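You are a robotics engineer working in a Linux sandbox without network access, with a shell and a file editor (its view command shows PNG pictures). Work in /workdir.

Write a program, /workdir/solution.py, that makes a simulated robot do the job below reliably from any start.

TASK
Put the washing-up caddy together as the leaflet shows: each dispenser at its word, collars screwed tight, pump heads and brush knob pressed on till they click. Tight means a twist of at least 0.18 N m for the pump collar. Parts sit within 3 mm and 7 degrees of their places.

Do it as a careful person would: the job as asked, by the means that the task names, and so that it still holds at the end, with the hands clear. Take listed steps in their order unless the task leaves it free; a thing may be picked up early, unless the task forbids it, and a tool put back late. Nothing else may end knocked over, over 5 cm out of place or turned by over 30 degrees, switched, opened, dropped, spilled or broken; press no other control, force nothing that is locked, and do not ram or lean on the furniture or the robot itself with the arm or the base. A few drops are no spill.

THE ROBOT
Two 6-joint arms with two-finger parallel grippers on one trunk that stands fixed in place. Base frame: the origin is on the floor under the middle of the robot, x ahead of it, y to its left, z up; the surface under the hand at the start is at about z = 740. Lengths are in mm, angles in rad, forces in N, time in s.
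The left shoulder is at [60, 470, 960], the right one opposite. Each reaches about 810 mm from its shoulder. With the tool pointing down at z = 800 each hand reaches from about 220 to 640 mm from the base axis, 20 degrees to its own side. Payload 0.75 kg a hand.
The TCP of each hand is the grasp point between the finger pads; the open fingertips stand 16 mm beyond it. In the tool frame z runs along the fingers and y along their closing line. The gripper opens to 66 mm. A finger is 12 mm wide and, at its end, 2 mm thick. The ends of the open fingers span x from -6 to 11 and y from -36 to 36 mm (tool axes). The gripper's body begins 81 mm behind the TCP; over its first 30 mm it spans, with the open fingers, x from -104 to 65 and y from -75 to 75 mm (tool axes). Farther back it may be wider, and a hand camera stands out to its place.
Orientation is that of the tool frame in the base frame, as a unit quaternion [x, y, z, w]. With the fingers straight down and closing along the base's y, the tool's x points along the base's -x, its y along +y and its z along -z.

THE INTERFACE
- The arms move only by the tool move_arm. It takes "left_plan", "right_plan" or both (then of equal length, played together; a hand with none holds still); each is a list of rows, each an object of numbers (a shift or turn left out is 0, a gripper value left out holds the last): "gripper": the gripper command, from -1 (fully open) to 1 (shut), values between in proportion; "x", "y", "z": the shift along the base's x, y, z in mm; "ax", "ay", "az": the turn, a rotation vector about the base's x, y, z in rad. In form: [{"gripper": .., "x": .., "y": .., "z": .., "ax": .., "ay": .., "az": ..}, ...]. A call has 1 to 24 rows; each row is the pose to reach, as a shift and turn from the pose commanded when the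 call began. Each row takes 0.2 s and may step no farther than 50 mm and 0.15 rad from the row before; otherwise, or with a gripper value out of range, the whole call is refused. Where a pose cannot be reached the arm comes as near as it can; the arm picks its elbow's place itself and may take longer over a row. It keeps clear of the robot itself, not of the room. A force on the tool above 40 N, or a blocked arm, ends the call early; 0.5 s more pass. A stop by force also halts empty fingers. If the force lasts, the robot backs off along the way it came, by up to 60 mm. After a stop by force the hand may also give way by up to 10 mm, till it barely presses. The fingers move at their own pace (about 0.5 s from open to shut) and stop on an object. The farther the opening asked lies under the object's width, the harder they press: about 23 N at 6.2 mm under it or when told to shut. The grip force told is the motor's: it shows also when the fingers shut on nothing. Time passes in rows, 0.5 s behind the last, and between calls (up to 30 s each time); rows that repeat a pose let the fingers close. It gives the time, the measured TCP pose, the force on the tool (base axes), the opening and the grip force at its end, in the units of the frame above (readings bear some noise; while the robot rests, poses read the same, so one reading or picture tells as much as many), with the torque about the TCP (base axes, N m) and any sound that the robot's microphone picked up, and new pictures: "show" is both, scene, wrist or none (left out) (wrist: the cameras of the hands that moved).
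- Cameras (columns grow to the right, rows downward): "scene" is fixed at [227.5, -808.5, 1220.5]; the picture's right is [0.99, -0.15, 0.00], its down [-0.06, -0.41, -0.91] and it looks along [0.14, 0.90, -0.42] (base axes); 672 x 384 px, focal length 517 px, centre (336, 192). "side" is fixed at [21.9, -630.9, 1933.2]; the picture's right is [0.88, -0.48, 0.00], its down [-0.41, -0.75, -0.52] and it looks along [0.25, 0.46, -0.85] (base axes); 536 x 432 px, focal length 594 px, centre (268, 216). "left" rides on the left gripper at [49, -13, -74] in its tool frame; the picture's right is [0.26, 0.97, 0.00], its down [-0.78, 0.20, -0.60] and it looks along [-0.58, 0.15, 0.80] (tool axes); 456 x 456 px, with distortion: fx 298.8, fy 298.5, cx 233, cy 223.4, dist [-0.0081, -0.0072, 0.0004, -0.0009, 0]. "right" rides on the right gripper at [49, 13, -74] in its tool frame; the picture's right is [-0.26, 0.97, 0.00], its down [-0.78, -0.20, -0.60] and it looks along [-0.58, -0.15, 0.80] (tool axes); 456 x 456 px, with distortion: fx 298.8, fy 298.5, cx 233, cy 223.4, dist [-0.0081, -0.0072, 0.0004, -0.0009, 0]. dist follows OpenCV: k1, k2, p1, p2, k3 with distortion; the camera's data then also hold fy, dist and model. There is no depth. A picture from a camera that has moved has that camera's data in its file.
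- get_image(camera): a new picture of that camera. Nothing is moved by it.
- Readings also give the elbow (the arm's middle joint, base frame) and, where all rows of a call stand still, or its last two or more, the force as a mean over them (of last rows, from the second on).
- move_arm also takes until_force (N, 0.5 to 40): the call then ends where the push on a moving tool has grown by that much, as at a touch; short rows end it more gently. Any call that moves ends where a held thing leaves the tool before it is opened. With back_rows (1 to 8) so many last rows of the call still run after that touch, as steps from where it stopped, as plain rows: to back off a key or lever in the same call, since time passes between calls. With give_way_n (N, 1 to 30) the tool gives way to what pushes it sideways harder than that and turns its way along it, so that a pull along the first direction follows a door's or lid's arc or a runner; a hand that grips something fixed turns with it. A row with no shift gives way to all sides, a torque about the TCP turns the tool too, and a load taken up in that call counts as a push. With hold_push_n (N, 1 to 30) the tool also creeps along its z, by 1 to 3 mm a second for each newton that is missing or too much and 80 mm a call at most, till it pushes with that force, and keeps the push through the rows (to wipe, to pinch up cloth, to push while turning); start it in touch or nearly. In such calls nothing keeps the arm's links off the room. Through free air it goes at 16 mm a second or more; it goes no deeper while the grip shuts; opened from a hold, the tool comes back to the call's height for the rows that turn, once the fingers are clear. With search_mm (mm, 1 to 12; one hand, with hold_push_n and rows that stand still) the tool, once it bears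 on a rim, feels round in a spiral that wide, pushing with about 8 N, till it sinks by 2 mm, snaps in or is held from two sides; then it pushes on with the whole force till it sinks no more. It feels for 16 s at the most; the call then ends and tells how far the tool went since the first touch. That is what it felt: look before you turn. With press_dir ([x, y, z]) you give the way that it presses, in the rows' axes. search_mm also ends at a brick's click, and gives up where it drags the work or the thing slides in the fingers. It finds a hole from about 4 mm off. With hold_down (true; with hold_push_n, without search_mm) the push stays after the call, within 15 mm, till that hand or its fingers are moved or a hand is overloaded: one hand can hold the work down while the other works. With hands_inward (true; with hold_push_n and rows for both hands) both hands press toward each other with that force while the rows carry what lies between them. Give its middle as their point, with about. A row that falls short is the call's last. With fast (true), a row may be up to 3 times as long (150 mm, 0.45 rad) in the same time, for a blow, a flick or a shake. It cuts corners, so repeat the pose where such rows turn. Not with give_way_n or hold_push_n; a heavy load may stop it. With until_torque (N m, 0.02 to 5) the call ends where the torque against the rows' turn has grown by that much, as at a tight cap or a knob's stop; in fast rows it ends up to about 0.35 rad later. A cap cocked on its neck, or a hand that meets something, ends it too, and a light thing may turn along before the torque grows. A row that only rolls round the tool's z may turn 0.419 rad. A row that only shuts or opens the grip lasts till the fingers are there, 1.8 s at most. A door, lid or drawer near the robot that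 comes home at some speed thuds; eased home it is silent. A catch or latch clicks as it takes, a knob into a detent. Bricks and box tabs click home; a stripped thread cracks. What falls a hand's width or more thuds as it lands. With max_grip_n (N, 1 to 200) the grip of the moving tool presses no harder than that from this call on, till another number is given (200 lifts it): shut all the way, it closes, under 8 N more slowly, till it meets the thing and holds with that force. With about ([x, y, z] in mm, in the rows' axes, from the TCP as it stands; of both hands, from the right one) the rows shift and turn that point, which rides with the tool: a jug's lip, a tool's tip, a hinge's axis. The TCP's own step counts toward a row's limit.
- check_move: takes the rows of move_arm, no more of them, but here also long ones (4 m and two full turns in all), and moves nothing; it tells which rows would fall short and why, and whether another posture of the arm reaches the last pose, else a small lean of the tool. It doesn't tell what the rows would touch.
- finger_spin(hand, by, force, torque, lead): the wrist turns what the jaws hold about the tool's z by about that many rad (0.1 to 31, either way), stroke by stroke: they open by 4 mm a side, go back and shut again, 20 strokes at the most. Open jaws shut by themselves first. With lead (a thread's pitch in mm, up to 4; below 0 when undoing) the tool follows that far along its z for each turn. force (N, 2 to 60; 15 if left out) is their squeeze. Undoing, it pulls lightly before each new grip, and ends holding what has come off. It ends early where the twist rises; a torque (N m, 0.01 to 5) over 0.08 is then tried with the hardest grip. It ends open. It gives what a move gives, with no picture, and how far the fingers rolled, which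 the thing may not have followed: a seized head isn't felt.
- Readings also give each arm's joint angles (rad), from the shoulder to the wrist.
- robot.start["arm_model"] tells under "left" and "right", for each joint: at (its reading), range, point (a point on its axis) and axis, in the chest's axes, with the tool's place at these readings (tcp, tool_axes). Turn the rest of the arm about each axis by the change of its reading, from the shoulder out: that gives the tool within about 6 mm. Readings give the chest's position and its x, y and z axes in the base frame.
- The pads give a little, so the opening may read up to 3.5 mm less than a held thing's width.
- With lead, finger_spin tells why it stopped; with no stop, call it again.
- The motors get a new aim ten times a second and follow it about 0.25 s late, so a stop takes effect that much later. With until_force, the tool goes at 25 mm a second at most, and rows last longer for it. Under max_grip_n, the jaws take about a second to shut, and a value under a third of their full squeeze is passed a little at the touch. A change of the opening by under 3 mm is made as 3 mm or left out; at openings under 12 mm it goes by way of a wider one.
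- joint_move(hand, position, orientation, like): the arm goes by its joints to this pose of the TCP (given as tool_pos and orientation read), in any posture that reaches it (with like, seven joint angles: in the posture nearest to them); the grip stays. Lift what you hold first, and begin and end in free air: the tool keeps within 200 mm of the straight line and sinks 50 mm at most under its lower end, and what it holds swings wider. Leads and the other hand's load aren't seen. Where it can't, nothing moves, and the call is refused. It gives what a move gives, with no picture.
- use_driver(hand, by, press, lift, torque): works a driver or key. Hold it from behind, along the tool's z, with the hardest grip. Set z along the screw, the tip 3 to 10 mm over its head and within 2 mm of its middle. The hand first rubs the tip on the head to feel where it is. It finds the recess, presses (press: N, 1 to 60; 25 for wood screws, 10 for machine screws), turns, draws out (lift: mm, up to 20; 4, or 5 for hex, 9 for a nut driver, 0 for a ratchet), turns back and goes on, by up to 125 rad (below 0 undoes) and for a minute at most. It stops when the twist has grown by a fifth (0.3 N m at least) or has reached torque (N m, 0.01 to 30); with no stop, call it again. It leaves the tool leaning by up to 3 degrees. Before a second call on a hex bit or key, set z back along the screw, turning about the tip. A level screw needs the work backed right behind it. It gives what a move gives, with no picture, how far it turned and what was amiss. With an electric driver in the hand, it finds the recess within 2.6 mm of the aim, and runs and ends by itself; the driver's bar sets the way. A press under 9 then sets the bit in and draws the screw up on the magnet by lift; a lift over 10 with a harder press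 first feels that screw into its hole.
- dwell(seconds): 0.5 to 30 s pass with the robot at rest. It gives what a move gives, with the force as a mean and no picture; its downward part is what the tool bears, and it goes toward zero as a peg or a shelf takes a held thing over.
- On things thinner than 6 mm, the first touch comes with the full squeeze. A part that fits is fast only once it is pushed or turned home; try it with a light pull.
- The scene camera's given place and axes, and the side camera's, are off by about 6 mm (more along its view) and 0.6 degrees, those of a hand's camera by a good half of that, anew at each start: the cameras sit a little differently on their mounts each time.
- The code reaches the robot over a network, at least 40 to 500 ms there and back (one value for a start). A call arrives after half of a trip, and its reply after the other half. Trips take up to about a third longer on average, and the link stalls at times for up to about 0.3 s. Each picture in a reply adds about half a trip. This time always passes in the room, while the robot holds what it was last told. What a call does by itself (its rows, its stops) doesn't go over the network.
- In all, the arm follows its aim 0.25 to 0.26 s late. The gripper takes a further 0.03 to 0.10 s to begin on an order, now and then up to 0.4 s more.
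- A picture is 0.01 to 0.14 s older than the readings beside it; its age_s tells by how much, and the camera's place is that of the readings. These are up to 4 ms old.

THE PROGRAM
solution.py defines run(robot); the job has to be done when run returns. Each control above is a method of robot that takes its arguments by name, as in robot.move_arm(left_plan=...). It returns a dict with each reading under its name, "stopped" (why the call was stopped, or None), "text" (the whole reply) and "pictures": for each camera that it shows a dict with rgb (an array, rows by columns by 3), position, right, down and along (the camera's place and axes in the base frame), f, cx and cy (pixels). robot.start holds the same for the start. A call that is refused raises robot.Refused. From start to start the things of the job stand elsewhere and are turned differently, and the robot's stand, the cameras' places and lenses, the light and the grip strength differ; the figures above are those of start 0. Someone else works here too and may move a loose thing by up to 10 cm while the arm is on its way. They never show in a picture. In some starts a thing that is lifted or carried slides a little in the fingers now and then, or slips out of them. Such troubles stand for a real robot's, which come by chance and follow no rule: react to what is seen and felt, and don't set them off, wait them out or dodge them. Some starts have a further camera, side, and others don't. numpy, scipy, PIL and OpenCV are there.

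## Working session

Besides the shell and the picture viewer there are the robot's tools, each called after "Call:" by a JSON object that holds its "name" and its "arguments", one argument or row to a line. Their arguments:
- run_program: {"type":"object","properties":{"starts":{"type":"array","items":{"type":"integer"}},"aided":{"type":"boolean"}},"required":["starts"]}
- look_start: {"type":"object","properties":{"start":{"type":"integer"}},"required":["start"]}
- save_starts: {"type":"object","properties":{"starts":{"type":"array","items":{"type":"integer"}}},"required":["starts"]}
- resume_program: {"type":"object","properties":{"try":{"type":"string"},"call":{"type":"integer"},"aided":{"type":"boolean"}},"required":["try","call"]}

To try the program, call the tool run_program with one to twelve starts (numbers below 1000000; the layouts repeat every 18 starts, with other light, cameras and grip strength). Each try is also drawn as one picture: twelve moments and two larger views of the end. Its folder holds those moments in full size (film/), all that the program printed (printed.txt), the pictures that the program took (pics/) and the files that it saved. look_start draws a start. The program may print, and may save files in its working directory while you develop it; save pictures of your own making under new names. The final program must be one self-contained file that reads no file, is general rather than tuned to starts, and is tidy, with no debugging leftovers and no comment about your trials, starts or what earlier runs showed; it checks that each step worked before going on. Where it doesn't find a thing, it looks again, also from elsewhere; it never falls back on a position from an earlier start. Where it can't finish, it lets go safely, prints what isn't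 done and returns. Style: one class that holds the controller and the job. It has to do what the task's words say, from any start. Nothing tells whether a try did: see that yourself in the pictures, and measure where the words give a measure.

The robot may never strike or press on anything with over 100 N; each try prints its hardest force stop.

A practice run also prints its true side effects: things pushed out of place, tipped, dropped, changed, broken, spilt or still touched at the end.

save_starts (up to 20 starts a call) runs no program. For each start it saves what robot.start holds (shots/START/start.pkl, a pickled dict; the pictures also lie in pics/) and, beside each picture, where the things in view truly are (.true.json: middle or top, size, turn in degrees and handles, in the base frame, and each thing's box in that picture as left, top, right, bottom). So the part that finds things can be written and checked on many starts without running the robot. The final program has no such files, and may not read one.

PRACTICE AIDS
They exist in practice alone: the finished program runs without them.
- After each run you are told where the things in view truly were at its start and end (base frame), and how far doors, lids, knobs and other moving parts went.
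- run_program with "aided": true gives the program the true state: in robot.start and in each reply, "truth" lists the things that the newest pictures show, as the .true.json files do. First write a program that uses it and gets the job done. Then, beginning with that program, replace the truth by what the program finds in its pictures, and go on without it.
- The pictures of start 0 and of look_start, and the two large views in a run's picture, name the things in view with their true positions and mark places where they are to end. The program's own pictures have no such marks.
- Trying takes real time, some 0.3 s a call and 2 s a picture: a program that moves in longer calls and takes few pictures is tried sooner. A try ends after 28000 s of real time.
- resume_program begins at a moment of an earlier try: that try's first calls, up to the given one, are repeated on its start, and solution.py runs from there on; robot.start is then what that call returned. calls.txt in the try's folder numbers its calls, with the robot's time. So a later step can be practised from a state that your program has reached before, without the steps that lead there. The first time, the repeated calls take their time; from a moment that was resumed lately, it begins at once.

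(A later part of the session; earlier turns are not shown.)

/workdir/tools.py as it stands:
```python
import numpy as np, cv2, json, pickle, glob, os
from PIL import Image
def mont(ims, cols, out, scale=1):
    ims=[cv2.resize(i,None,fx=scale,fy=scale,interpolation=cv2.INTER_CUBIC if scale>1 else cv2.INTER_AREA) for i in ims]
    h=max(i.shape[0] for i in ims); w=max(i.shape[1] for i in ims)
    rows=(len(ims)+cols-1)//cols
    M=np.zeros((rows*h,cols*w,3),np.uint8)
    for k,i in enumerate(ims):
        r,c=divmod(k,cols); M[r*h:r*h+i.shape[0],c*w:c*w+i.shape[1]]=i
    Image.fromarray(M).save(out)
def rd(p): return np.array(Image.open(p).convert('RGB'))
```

View /workdir/v/a.png

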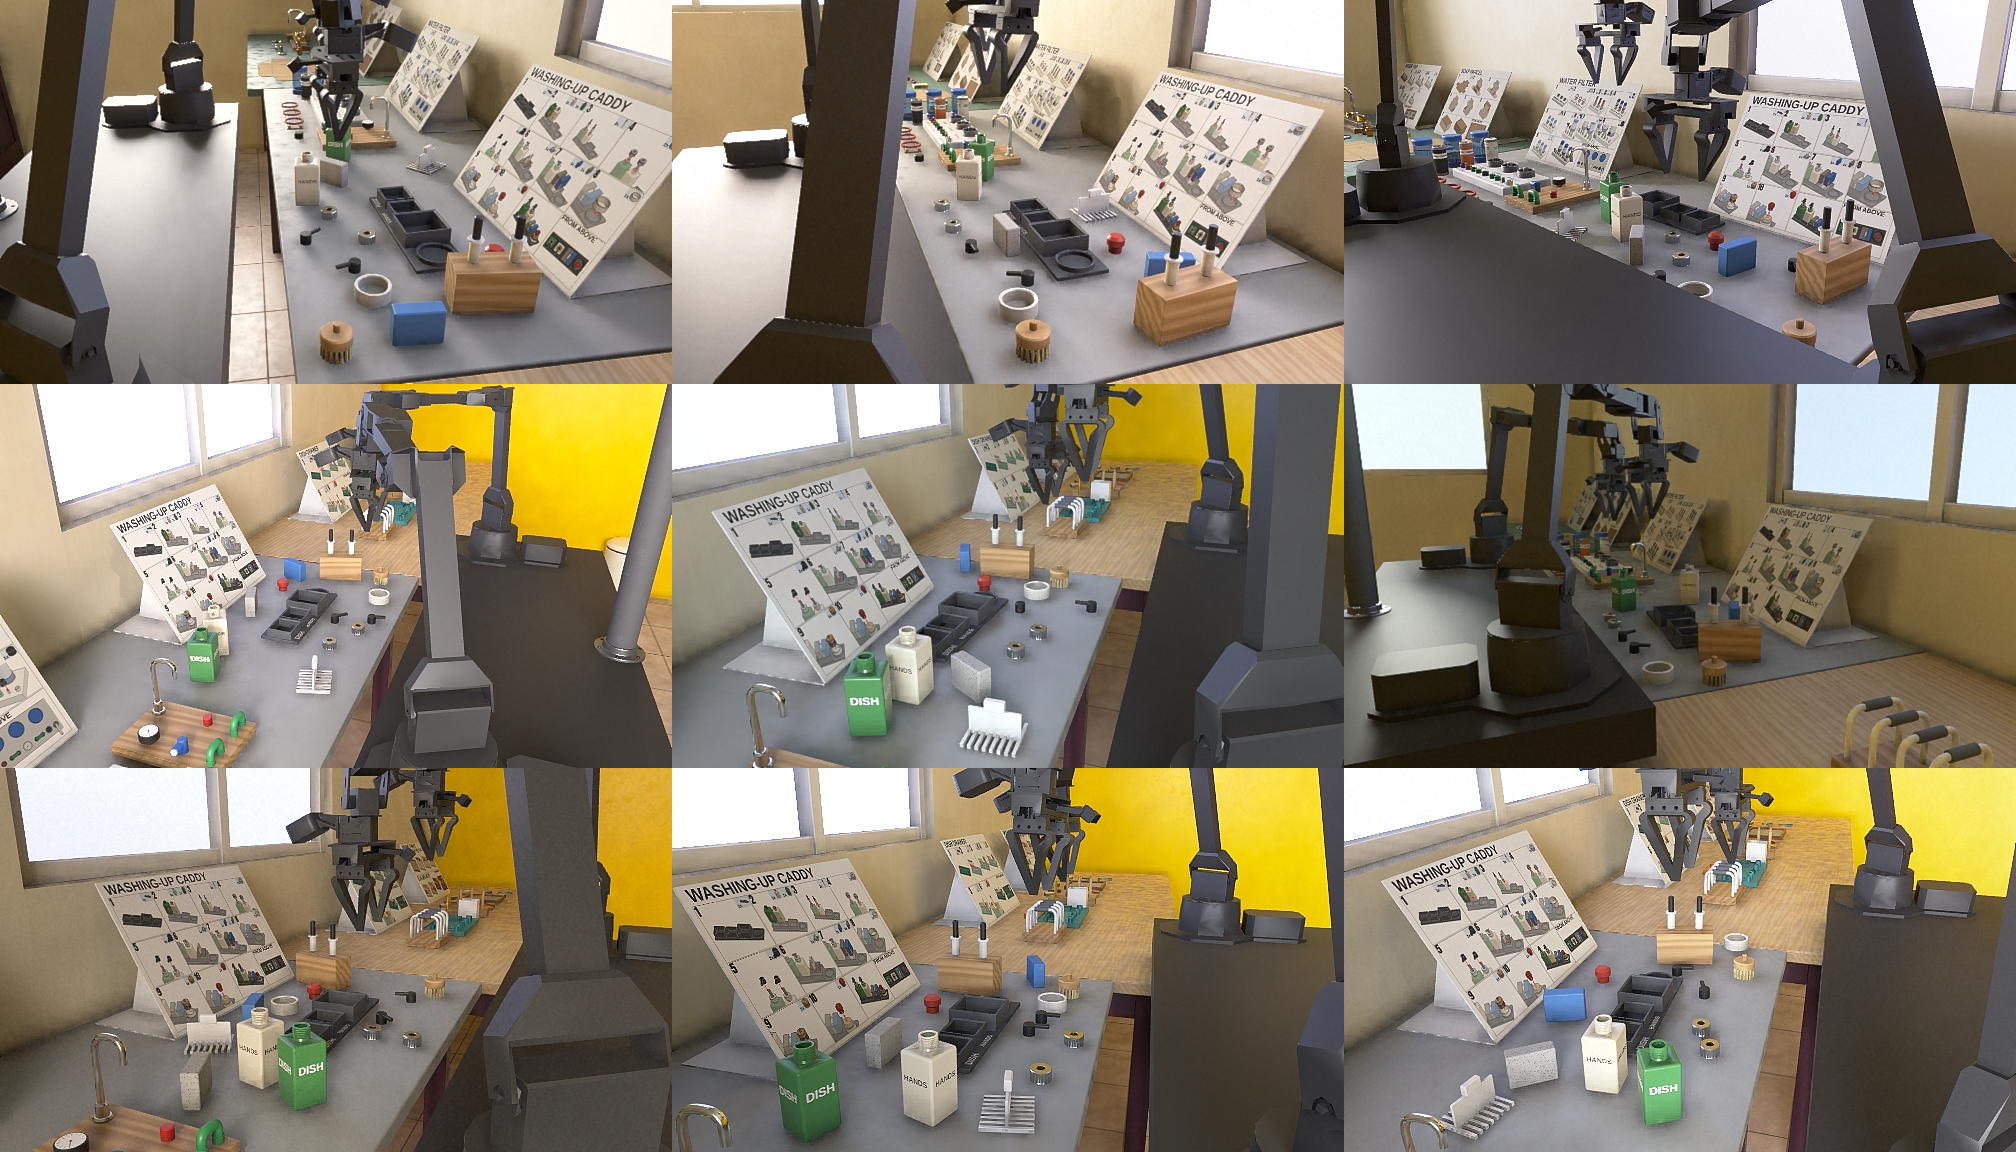

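View /workdir/v/b.png

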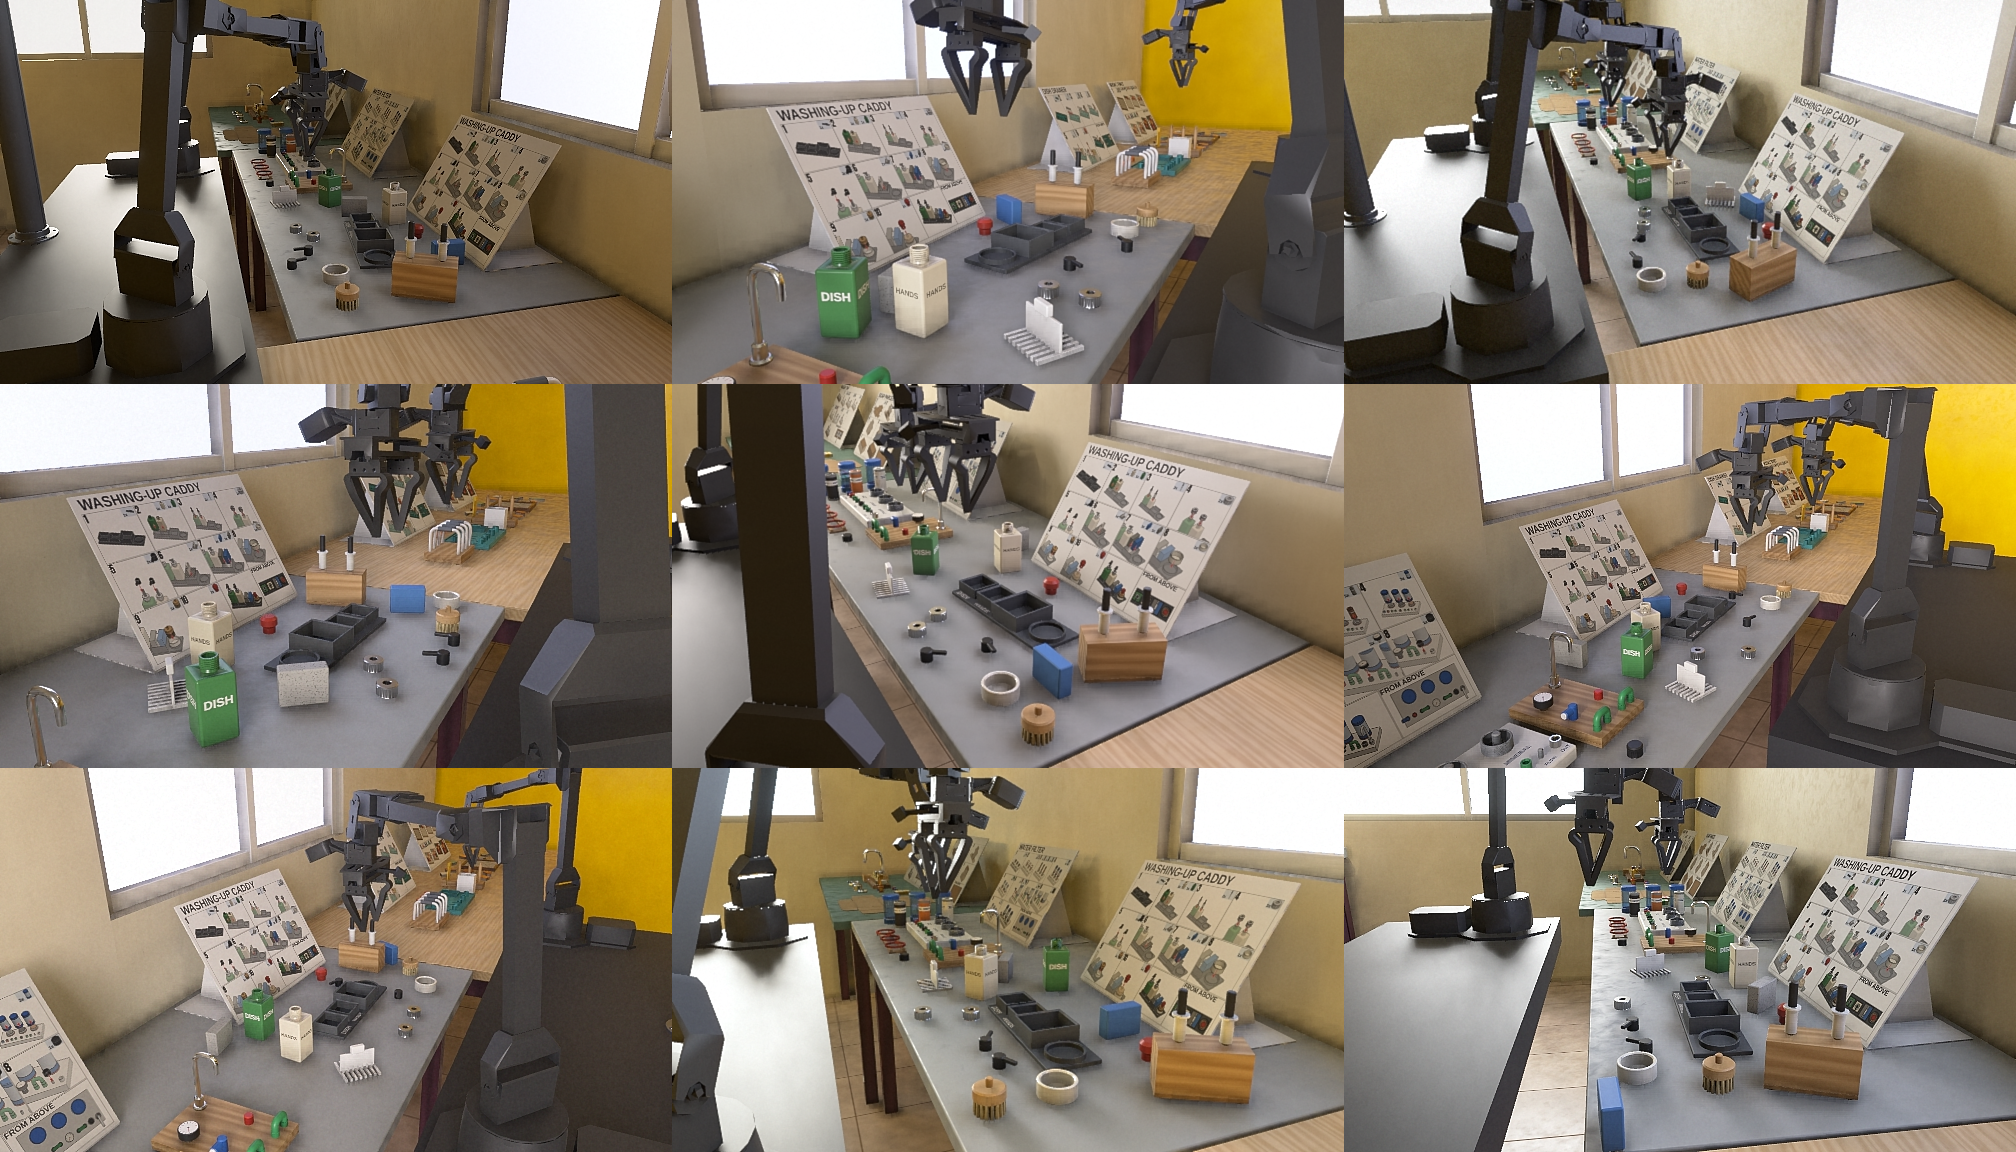

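```bash
cd /workdir; cat >> tools.py <<'E'
def truth(s):
    T={}
    for p in glob.glob(f'shots/{s}/pics/000_*.true.json'):
        for t in json.load(open(p))['things']:
            T.setdefault((t['name'],tuple(t['centre'])),t)
    return [T[k] for k in sorted(T)]
E
python3 -c "
from tools import *
ims=[]
for s in range(18):
    im=np.full((330,640,3),255,np.uint8)
    P=lambda x,y:(int(320-y*0.5),int(420-x*0.5))
    for x in range(200,900,100): cv2.line(im,P(x,-640),P(x,640),(220,220,220))
    for y in range(-600,700,100): cv2.line(im,P(180,y),P(900,y),(220,220,220) if y else (150,150,150))
    for t in truth(s):
        c=t['centre'];a=np.radians(t['yaw']);w,h=t['size'][:2]
        R=np.array([[np.cos(a),-np.sin(a)],[np.sin(a),np.cos(a)]])
        pts=np.array([P(*(R@np.array([i*w/2,j*h/2])+c[:2])) for i,j in[(1,1),(1,-1),(-1,-1),(-1,1)]])
        cv2.polylines(im,[pts],True,(0,0,0))
        cv2.line(im,P(*c[:2]),P(*(c[:2]+R[:,0]*w/2)),(255,0,0))
        n=t['name'].split(); 
        cv2.putText(im,n[0][:4]+n[-1][:4],P(c[0]+5,c[1]+30),0,0.33,(0,0,255))
    cv2.putText(im,str(s),(5,20),0,0.7,(0,0,0))
    ims.append(im)
    print(s,len(truth(s)),[(t['centre'],t['yaw']) for t in truth(s) if t['name'] in('caddy base',)], set(t['name'] for t in truth(s))-set(t['name'] for t in truth(0)),set(t['tilt'] for t in truth(s)))
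mont(ims,3,'v/a.png')
"
```

```text
0 16 [([502.0, 9.0, 760.0], -86.0)] set() {0}
1 16 [([433.0, 110.0, 760.0], -90.0)] {'filter spout'} {0}
2 16 [([550.0, 278.0, 760.0], 89.0)] set() {0}
3 16 [([483.0, -90.0, 760.0], -90.0)] set() {0}
4 16 [([518.0, -28.0, 760.0], -94.0)] set() {0}
5 16 [([429.0, -59.0, 760.0], 83.0)] set() {0}
6 16 [([466.0, -67.0, 760.0], -88.0)] {'link tube'} {0}
7 16 [([466.0, 0.0, 760.0], -91.0)] set() {0}
8 16 [([484.0, 16.0, 760.0], -88.0)] set() {0}
9 16 [([500.0, 12.0, 760.0], -98.0)] set() {0}
10 16 [([493.0, 7.0, 760.0], 80.0)] {'plate hoop'} {0}
11 16 [([483.0, -90.0, 760.0], -90.0)] set() {0}
12 16 [([489.0, -7.0, 760.0], 90.0)] set() {0}
13 16 [([496.0, 2.0, 760.0], -84.0)] set() {0}
14 16 [([533.0, 60.0, 760.0], -90.0)] {'link tube'} {0}
15 16 [([483.0, 10.0, 760.0], -90.0)] {'plate hoop'} {0}
16 16 [([516.0, -42.0, 760.0], -91.0)] {'link tube'} {0}
17 16 [([461.0, 96.0, 760.0], -91.0)] {'link tube'} {0}
```

View /workdir/v/a.png

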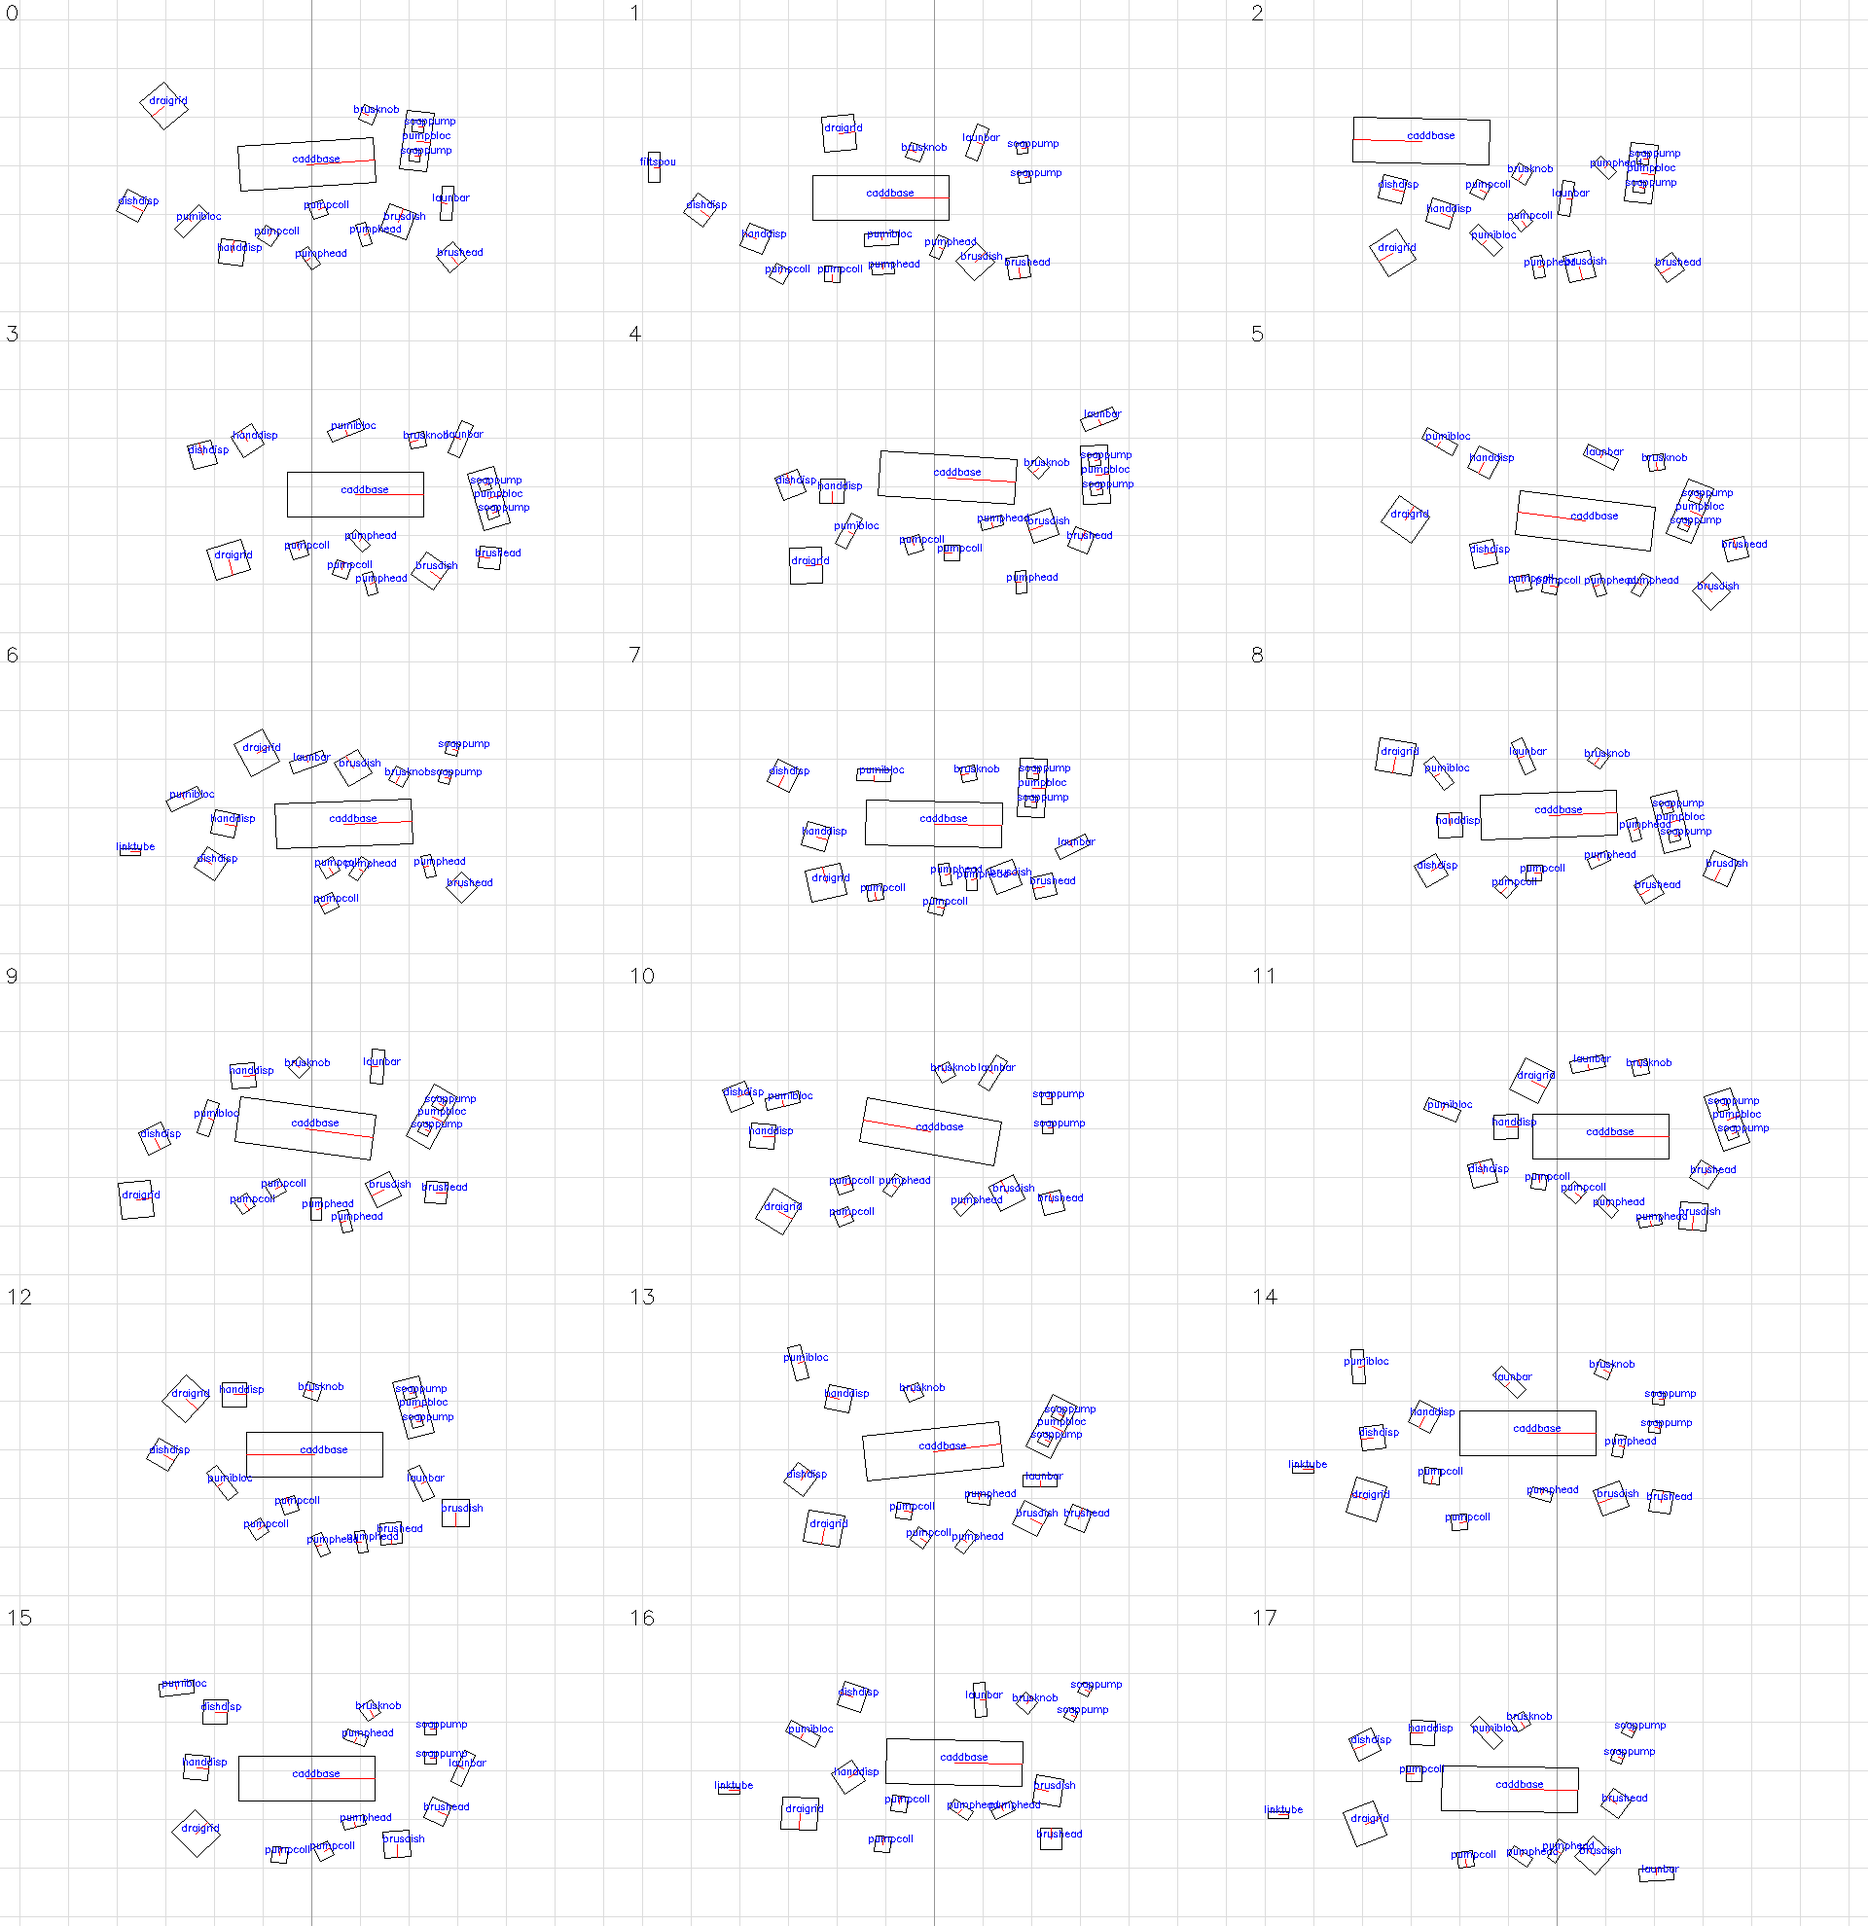

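Call:
{"name": "look_start", "arguments": {
  "start": 10
}}

```text
clock: 0.0
left_tool_pos: [421.1, 279.2, 1023.8]
left_orientation: [0.001, 1.0, 0.004, -0.007]
left_force: [-0.5, -0.6, 0.3]
left_wrist_torque: [0.0, 0.05, 0.0]
left_grip_width: 66.0
left_grip_force: 0.0
left_joint angles: [0.487, 0.182, 0.0, 1.459, 0.0, 1.518, 0.483]
left_elbow: [158.8, 417.0, 1244.0]
right_tool_pos: [372.9, -653.5, 1029.8]
right_orientation: [0.001, 1.0, 0.006, -0.012]
right_force: [0.4, 0.5, -0.4]
right_wrist_torque: [0.0, 0.0, 0.0]
right_grip_width: 66.0
right_grip_force: 0.1
right_joint angles: [-0.531, 0.033, 0.0, 1.634, -0.002, 1.503, -0.529]
right_elbow: [120.0, -504.8, 1257.9]
chest position: [-0.1, -0.0, 959.9]
chest axes: [[1.0, 0.0004, 0.0], [-0.0004, 1.0, 0.0], [0.0, 0.0, 1.0]]
pictures: runs/002_start10/pics/000_scene.png, runs/002_start10/pics/000_right.png, runs/002_start10/pics/000_left.png, runs/002_start10/pics/000_side.png
```

View /workdir/runs/002_start10/pics/000_left.png

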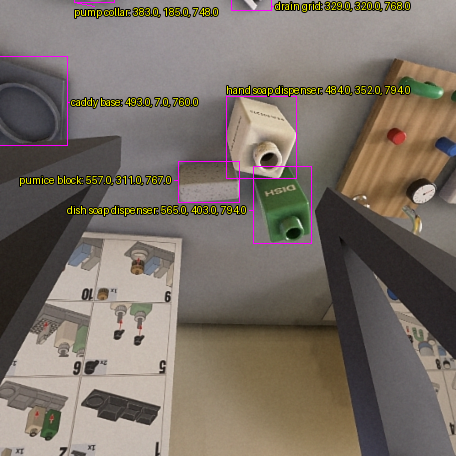

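```bash
cd /workdir; cat > xlib.py <<'E'
import numpy as np, pickle
from scipy.spatial.transform import Rotation as Rot
DOWN=np.array([[-1.,0,0],[0,1,0],[0,0,-1]])
def Rz(a): return Rot.from_rotvec([0,0,a]).as_matrix()
def Ry(a): return Rot.from_rotvec([0,a,0]).as_matrix()
def Rx(a): return Rot.from_rotvec([a,0,0]).as_matrix()
class X:
    def __init__(s,robot):
        s.r=robot; s.last=robot.start; s.log=[]
        s.cmd={h:s.pose(h) for h in('left','right')}
    def pose(s,h):
        return np.array(s.last[h+'_tool_pos']),Rot.from_quat(s.last[h+'_orientation']).as_matrix()
    def rec(s,tag,r):
        s.last=r; d=dict(r); d['tag']=tag; d['cmd']=dict(s.cmd); s.log.append(d)
    def go(s,h,p,R,grip=None,step=40,hold=0,tag='',**kw):
        p0,R0=s.cmd[h]; p=np.array(p,float)
        dv=Rot.from_matrix(R@R0.T).as_rotvec(); dp=p-p0
        n=int(max(1,np.ceil(np.linalg.norm(dp)/step),np.ceil(np.linalg.norm(dv)/0.14)))
        if n+hold>24:
            s.go(h,p0+dp/2,Rot.from_rotvec(dv/2).as_matrix()@R0,grip,step)
            return s.go(h,p,R,grip,step,hold,tag,**kw)
        rows=[]
        for i in list(range(1,n+1))+[n]*hold:
            a=dp*i/n; b=dv*i/n
            row=dict(x=a[0],y=a[1],z=a[2],ax=b[0],ay=b[1],az=b[2])
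            row={k:float(v) for k,v in row.items()}
            if grip is not None: row['gripper']=grip
            rows.append(row)
        r=s.r.move_arm(**{h+'_plan':rows},**kw)
        s.cmd[h]=(p,R); s.rec(tag,r)
        q,Q=s.pose(h)
        print(tag,h,'t',r['clock'],'cmd',p.round(1),'err',(q-p).round(1),np.degrees(Rot.from_matrix(Q@R.T).as_rotvec()).round(1),'F',r[h+'_force'],'T',r[h+'_wrist_torque'],'w',r[h+'_grip_width'],r[h+'_grip_force'],r['stopped'])
        return r
    def save(s): pickle.dump(s.log,open('log.pkl','wb'))
E
cat > mk.sh <<'E'
#!/bin/bash
cat xlib.py $1 > solution.py
E
chmod +x mk.sh
cat > e1.py <<'E'
def run(robot):
    x=X(robot)
    n=np.array([-0.896,0,0.445])
    camt={'left':np.array([49,-13,-74.]),'right':np.array([49,13,-74.])}
    for h,ys in(('left',(150,50)),('right',(-150,-50))):
        for y in ys:
            for f in(0.8,0.5,0.2):
                c=np.array([650+137*f,y,740+276*f])
                tilt=np.radians(40 if f>0.3 else 25)
                R=Ry(-tilt)@DOWN
                d=np.array([np.sin(tilt+0.35),0,-np.cos(tilt+0.35)])
                p=c-d*185-R@camt[h]
                r=x.go(h,p,R,hold=1,show='wrist',tag=f'leaf{y}_{f}')
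        x.go(h,[330,300 if h=='left' else -300,1030],DOWN)
    print(r['text'])
    x.save()
E
./mk.sh e1.py
```

```text
(no output)
```

Call:
{"name": "run_program", "arguments": {
  "starts": [0],
  "aided": true
}}

```text
start 0: the program ran to its end; ended at 27 s after 14 calls; force stops 0; side effects: none; picture: runs/003_start0/film.png
truly, at the start (base frame, mm): caddy base middle [502.0, 9.0, 760.0], turned -86.0 degrees; dish soap dispenser middle [417.0, 367.0, 794.0], turned -117.0 degrees; soap pump middle [520.0, -213.0, 819.0], turned -97.0 degrees; hand soap dispenser middle [321.0, 163.0, 794.0], turned -7.0 degrees; soap pump middle [580.0, -220.0, 819.0], turned -97.0 degrees; drain grid middle [622.0, 303.0, 768.0], turned 131.0 degrees; pumice block middle [385.0, 247.0, 767.0], turned 45.0 degrees; laundry soap bar middle [422.0, -279.0, 767.0], turned 87.0 degrees; brush dish middle [384.0, -178.0, 752.0], turned -21.0 degrees; brush head middle [311.0, -288.0, 764.0], turned -139.0 degrees; pump collar middle [409.0, -14.0, 748.0], turned -70.0 degrees; pump head middle [309.0, 3.0, 750.0], turned 125.0 degrees; pump collar middle [355.0, 88.0, 748.0], turned -33.0 degrees; pump head middle [358.0, -108.0, 750.0], turned -72.0 degrees; brush knob middle [604.0, -117.0, 756.0], turned 68.0 degrees; pump block middle [550.0, -217.0, 776.0], turned -97.0 degrees
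truly, at the end (base frame, mm): caddy base middle [481.0, 64.0, 760.0], turned -86.0 degrees; dish soap dispenser middle [417.0, 367.0, 794.0], turned -117.0 degrees; soap pump middle [517.0, -217.0, 819.0], turned -87.0 degrees; hand soap dispenser middle [321.0, 163.0, 794.0], turned -7.0 degrees; soap pump middle [577.0, -218.0, 819.0], turned -93.0 degrees; drain grid middle [622.0, 303.0, 768.0], turned 131.0 degrees; pumice block middle [385.0, 247.0, 767.0], turned 45.0 degrees; laundry soap bar middle [422.0, -279.0, 767.0], turned 87.0 degrees; brush dish middle [384.0, -178.0, 752.0], turned -21.0 degrees; brush head middle [311.0, -288.0, 764.0], turned -139.0 degrees; pump collar middle [409.0, -14.0, 748.0], turned -70.0 degrees; pump head middle [309.0, 3.0, 750.0], turned 125.0 degrees; pump collar middle [355.0, 88.0, 748.0], turned -33.0 degrees; pump head middle [358.0, -108.0, 750.0], turned -72.0 degrees; brush knob middle [604.0, -117.0, 756.0], turned 68.0 degrees; link tube middle [409.0, 472.0, 771.0], turned -90.0 degrees
 [-43.5   3.3  -4.5] [-0.1  5.4 -0.1] F [-12.4, 8.2, -0.7] T [-0.12, -0.25, -0.09] w 65.9 0.1 None
leaf50_0.8 left t 7.0 cmd [ 684.4   63.  1028. ] err [-75.2  49.5 -83.4] [ 0.3 13.5 -0.2] F [-2.1, 1.6, 0.6] T [0.04, 0.19, 0.05] w 65.9 0.0 None
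leaf50_0.5 left t 8.8 cmd [643.3  63.  945.2] err [-79.5  57.3 -96.6] [ 1.8 14.7 -0.2] F [2.7, -2.2, -4.1] T [0.13, 0.23, 0.1] w 65.9 0.2 None
leaf50_0.2 left t 10.2 cmd [622.1  63.  879.5] err [-75.6  52.9 -73.3] [-0.3 12.4 -0.3] F [-12.6, 10.1, 0.2] T [-0.06, -0.22, -0.03] w 65.9 0.0 None
 left t 13.3 cmd [ 330.  300. 1030.] err [-71.2  52.2 -69.6] [-0.5 11.8  0.2] F [5.4, -2.3, 0.7] T [-0.04, -0.24, 0.02] w 65.9 0.1 None
leaf-150_0.8 right t 15.9 cmd [ 684.4 -163.  1028. ] err [-47.3   9.9  -7.9] [0.2 6.  0.8] F [-4.3, -2.0, 0.9] T [0.15, -0.12, 0.1] w 65.9 0.1 None
leaf-150_0.5 right t 17.8 cmd [ 643.3 -163.   945.2] err [-48.6   5.8 -21.9] [-0.9  7.1  0.2] F [13.5, 9.6, -0.9] T [-0.03, 0.21, -0.1] w 65.9 0.0 None
leaf-150_0.2 right t 19.2 cmd [ 622.1 -163.   879.5] err [-50.2   8.3  -5.9] [0.1 5.5 0.5] F [-10.6, -7.5, -0.8] T [0.08, -0.23, 0.05] w 65.9 0.0 None
leaf-50_0.8 right t 20.8 cmd [ 684.4  -63.  1028. ] err [-80.8 -40.1 -81.3] [ 0.2 13.2  0.3] F [-4.3, -3.7, 1.2] T [0.22, -0.11, 0.09] w 65.9 0.1 None
leaf-50_0.5 right t 22.6 cmd [643.3 -63.  945.2] err [-85.1 -45.4 -98.2] [-1.  14.3  0.4] F [12.0, 10.8, -3.9] T [-0.09, 0.16, -0.08] w 65.9 0.1 None
leaf-50_0.2 right t 24.1 cmd [622.1 -63.  879.5] err [-86.  -42.4 -80.1] [ 0.3 13.3  0.4] F [-10.9, -10.3, 1.0] T [0.09, -0.23, 0.09] w 65.9 0.0 None
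 right t 27.2 cmd [ 330. -300. 1030.] err [-78.7 -40.8 -74.8] [ 0.5 12.7  0.1] F [5.5, 3.5, -1.0] T [0.06, -0.25, -0.03] w 65.9 0.0 None
clock: 24.1
left_tool_pos: [256.8, 353.0, 960.1]
left_orientation: [-0.001, 0.994, -0.003, -0.106]
left_force: [2.8, -1.9, -0.7]
left_wrist_torque: [-0.02, -0.18, 0.06]
left_grip_width: 65.9
left_grip_force: 0.1
left_joint angles: [0.452, -0.239, 0.0, 2.187, 0.098, 1.386, 0.424]
left_elbow: [48.1, 476.0, 1266.0]
right_tool_pos: [536.1, -105.4, 799.4]
right_orientation: [-0.003, 0.995, 0.003, 0.102]
right_force: [-10.9, -10.3, 1.0]
right_wrist_torque: [0.09, -0.23, 0.09]
right_grip_width: 65.9
right_grip_force: 0.0
right_joint angles: [0.695, 0.963, 0.0, 0.902, -0.14, 1.117, 0.74]
right_elbow: [274.9, -289.9, 1082.0]
right joints allow a turn about the tool's z of: [2.269, -3.665]
chest position: [0.1, -0.0, 959.9]
chest axes: [[1.0, 0.0, 0.0], [0.0, 1.0, 0.0], [0.0, 0.0, 1.0]]
```

```bash
cd /workdir; ls -R runs/003_start0; cat runs/003_start0/calls.txt | cut -c1-300; head -5 runs/003_start0/printed.txt; cat runs/003_start0/pics/001_left.true.json | head -c 600
```

```text
runs/003_start0:
calls.txt
film
film.png
log.pkl
pics
printed.txt
solution.py

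runs/003_start0/film:
00_0s.png
01_0s.png
02_6s.png
03_6s.png
04_13s.png
05_13s.png
06_19s.png
07_19s.png
08_27s.png
09_27s.png
10_27s.png
11_27s.png

runs/003_start0/pics:
000_left.json
000_left.png
000_right.json
000_right.png
000_scene.json
000_scene.png
000_side.json
000_side.png
001_left.json
001_left.png
002_left.json
002_left.png
003_left.json
003_left.png
005_left.json
005_left.png
006_left.json
006_left.png
007_left.json
007_left.png
010_right.json
010_right.png
011_right.json
011_right.png
012_right.json
012_right.png
014_right.json
014_right.png
015_right.json
015_right.png
016_right.json
016_right.png
1 2.2 s move_arm
2 4.0 s move_arm
3 5.5 s move_arm
4 7.0 s move_arm
5 8.8 s move_arm
6 10.2 s move_arm
7 13.3 s move_arm
8 15.9 s move_arm
9 17.8 s move_arm
10 19.2 s move_arm
11 20.8 s move_arm
12 22.6 s move_arm
13 24.1 s move_arm
14 27.2 s move_arm
leaf150_0.8 left t 2.2 cmd [ 684.4  163.  1028. ] err [-40.8   0.   -3.4] [-0.3  5.6 -0.5] F [-5.2, 2.8, 0.0] T [-0.16, -0.15, -0.09] w 65.9 0.1 None
leaf150_0.5 left t 4.0 cmd [643.3 163.  945.2] err [-41.9   3.8 -19.2] [ 0.8  6.9 -0.3] F [14.1, -10.6, 0.1] T [0.1, 0.22, 0.12] w 65.9 0.1 None
leaf150_0.2 left t 5.5 cmd [622.1 163.  879.5] err [-43.5   3.3  -4.5] [-0.1  5.4 -0.1] F [-12.4, 8.2, -0.7] T [-0.12, -0.25, -0.09] w 65.9 0.1 None
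leaf50_0.8 left t 7.0 cmd [ 684.4   63.  1028. ] err [-75.2  49.5 -83.4] [ 0.3 13.5 -0.2] F [-2.1, 1.6, 0.6] T [0.04, 0.19, 0.05] w 65.9 0.0 None
leaf50_0.5 left t 8.8 cmd [643.3  63.  945.2] err [-79.5  57.3 -96.6] [ 1.8 14.7 -0.2] F [2.7, -2.2, -4.1] T [0.13, 0.23, 0.1] w 65.9 0.2 Nonecat: runs/003_start0/pics/001_left.true.json: No such file or directory
```

View /workdir/runs/003_start0/film.png

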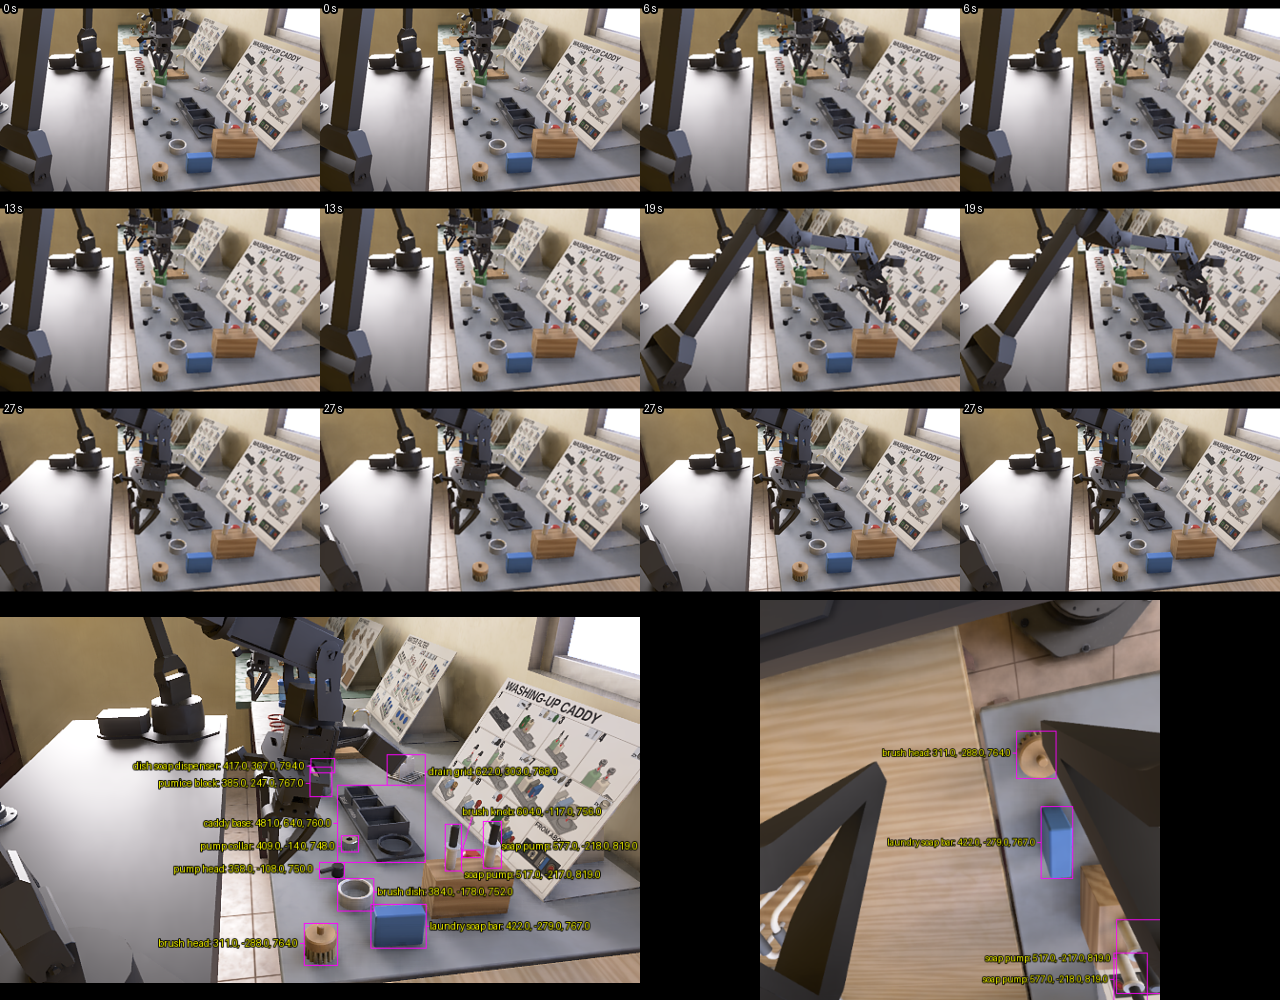

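```bash
cd /workdir; python3 -c "
from tools import *
f=sorted(glob.glob('runs/003_start0/pics/0[01][0-9]_[lr]*.png'))[2:]
print(f)
ims=[rd(p)[::-1,::-1] for p in f]
mont([ims[i] for i in (0,1,6,7)],2,'v/a.png',2)
mont([ims[i] for i in (2,3,8,9)],2,'v/b.png',2)
"
```

```text
['runs/003_start0/pics/001_left.png', 'runs/003_start0/pics/002_left.png', 'runs/003_start0/pics/003_left.png', 'runs/003_start0/pics/005_left.png', 'runs/003_start0/pics/006_left.png', 'runs/003_start0/pics/007_left.png', 'runs/003_start0/pics/010_right.png', 'runs/003_start0/pics/011_right.png', 'runs/003_start0/pics/012_right.png', 'runs/003_start0/pics/014_right.png', 'runs/003_start0/pics/015_right.png', 'runs/003_start0/pics/016_right.png']
```

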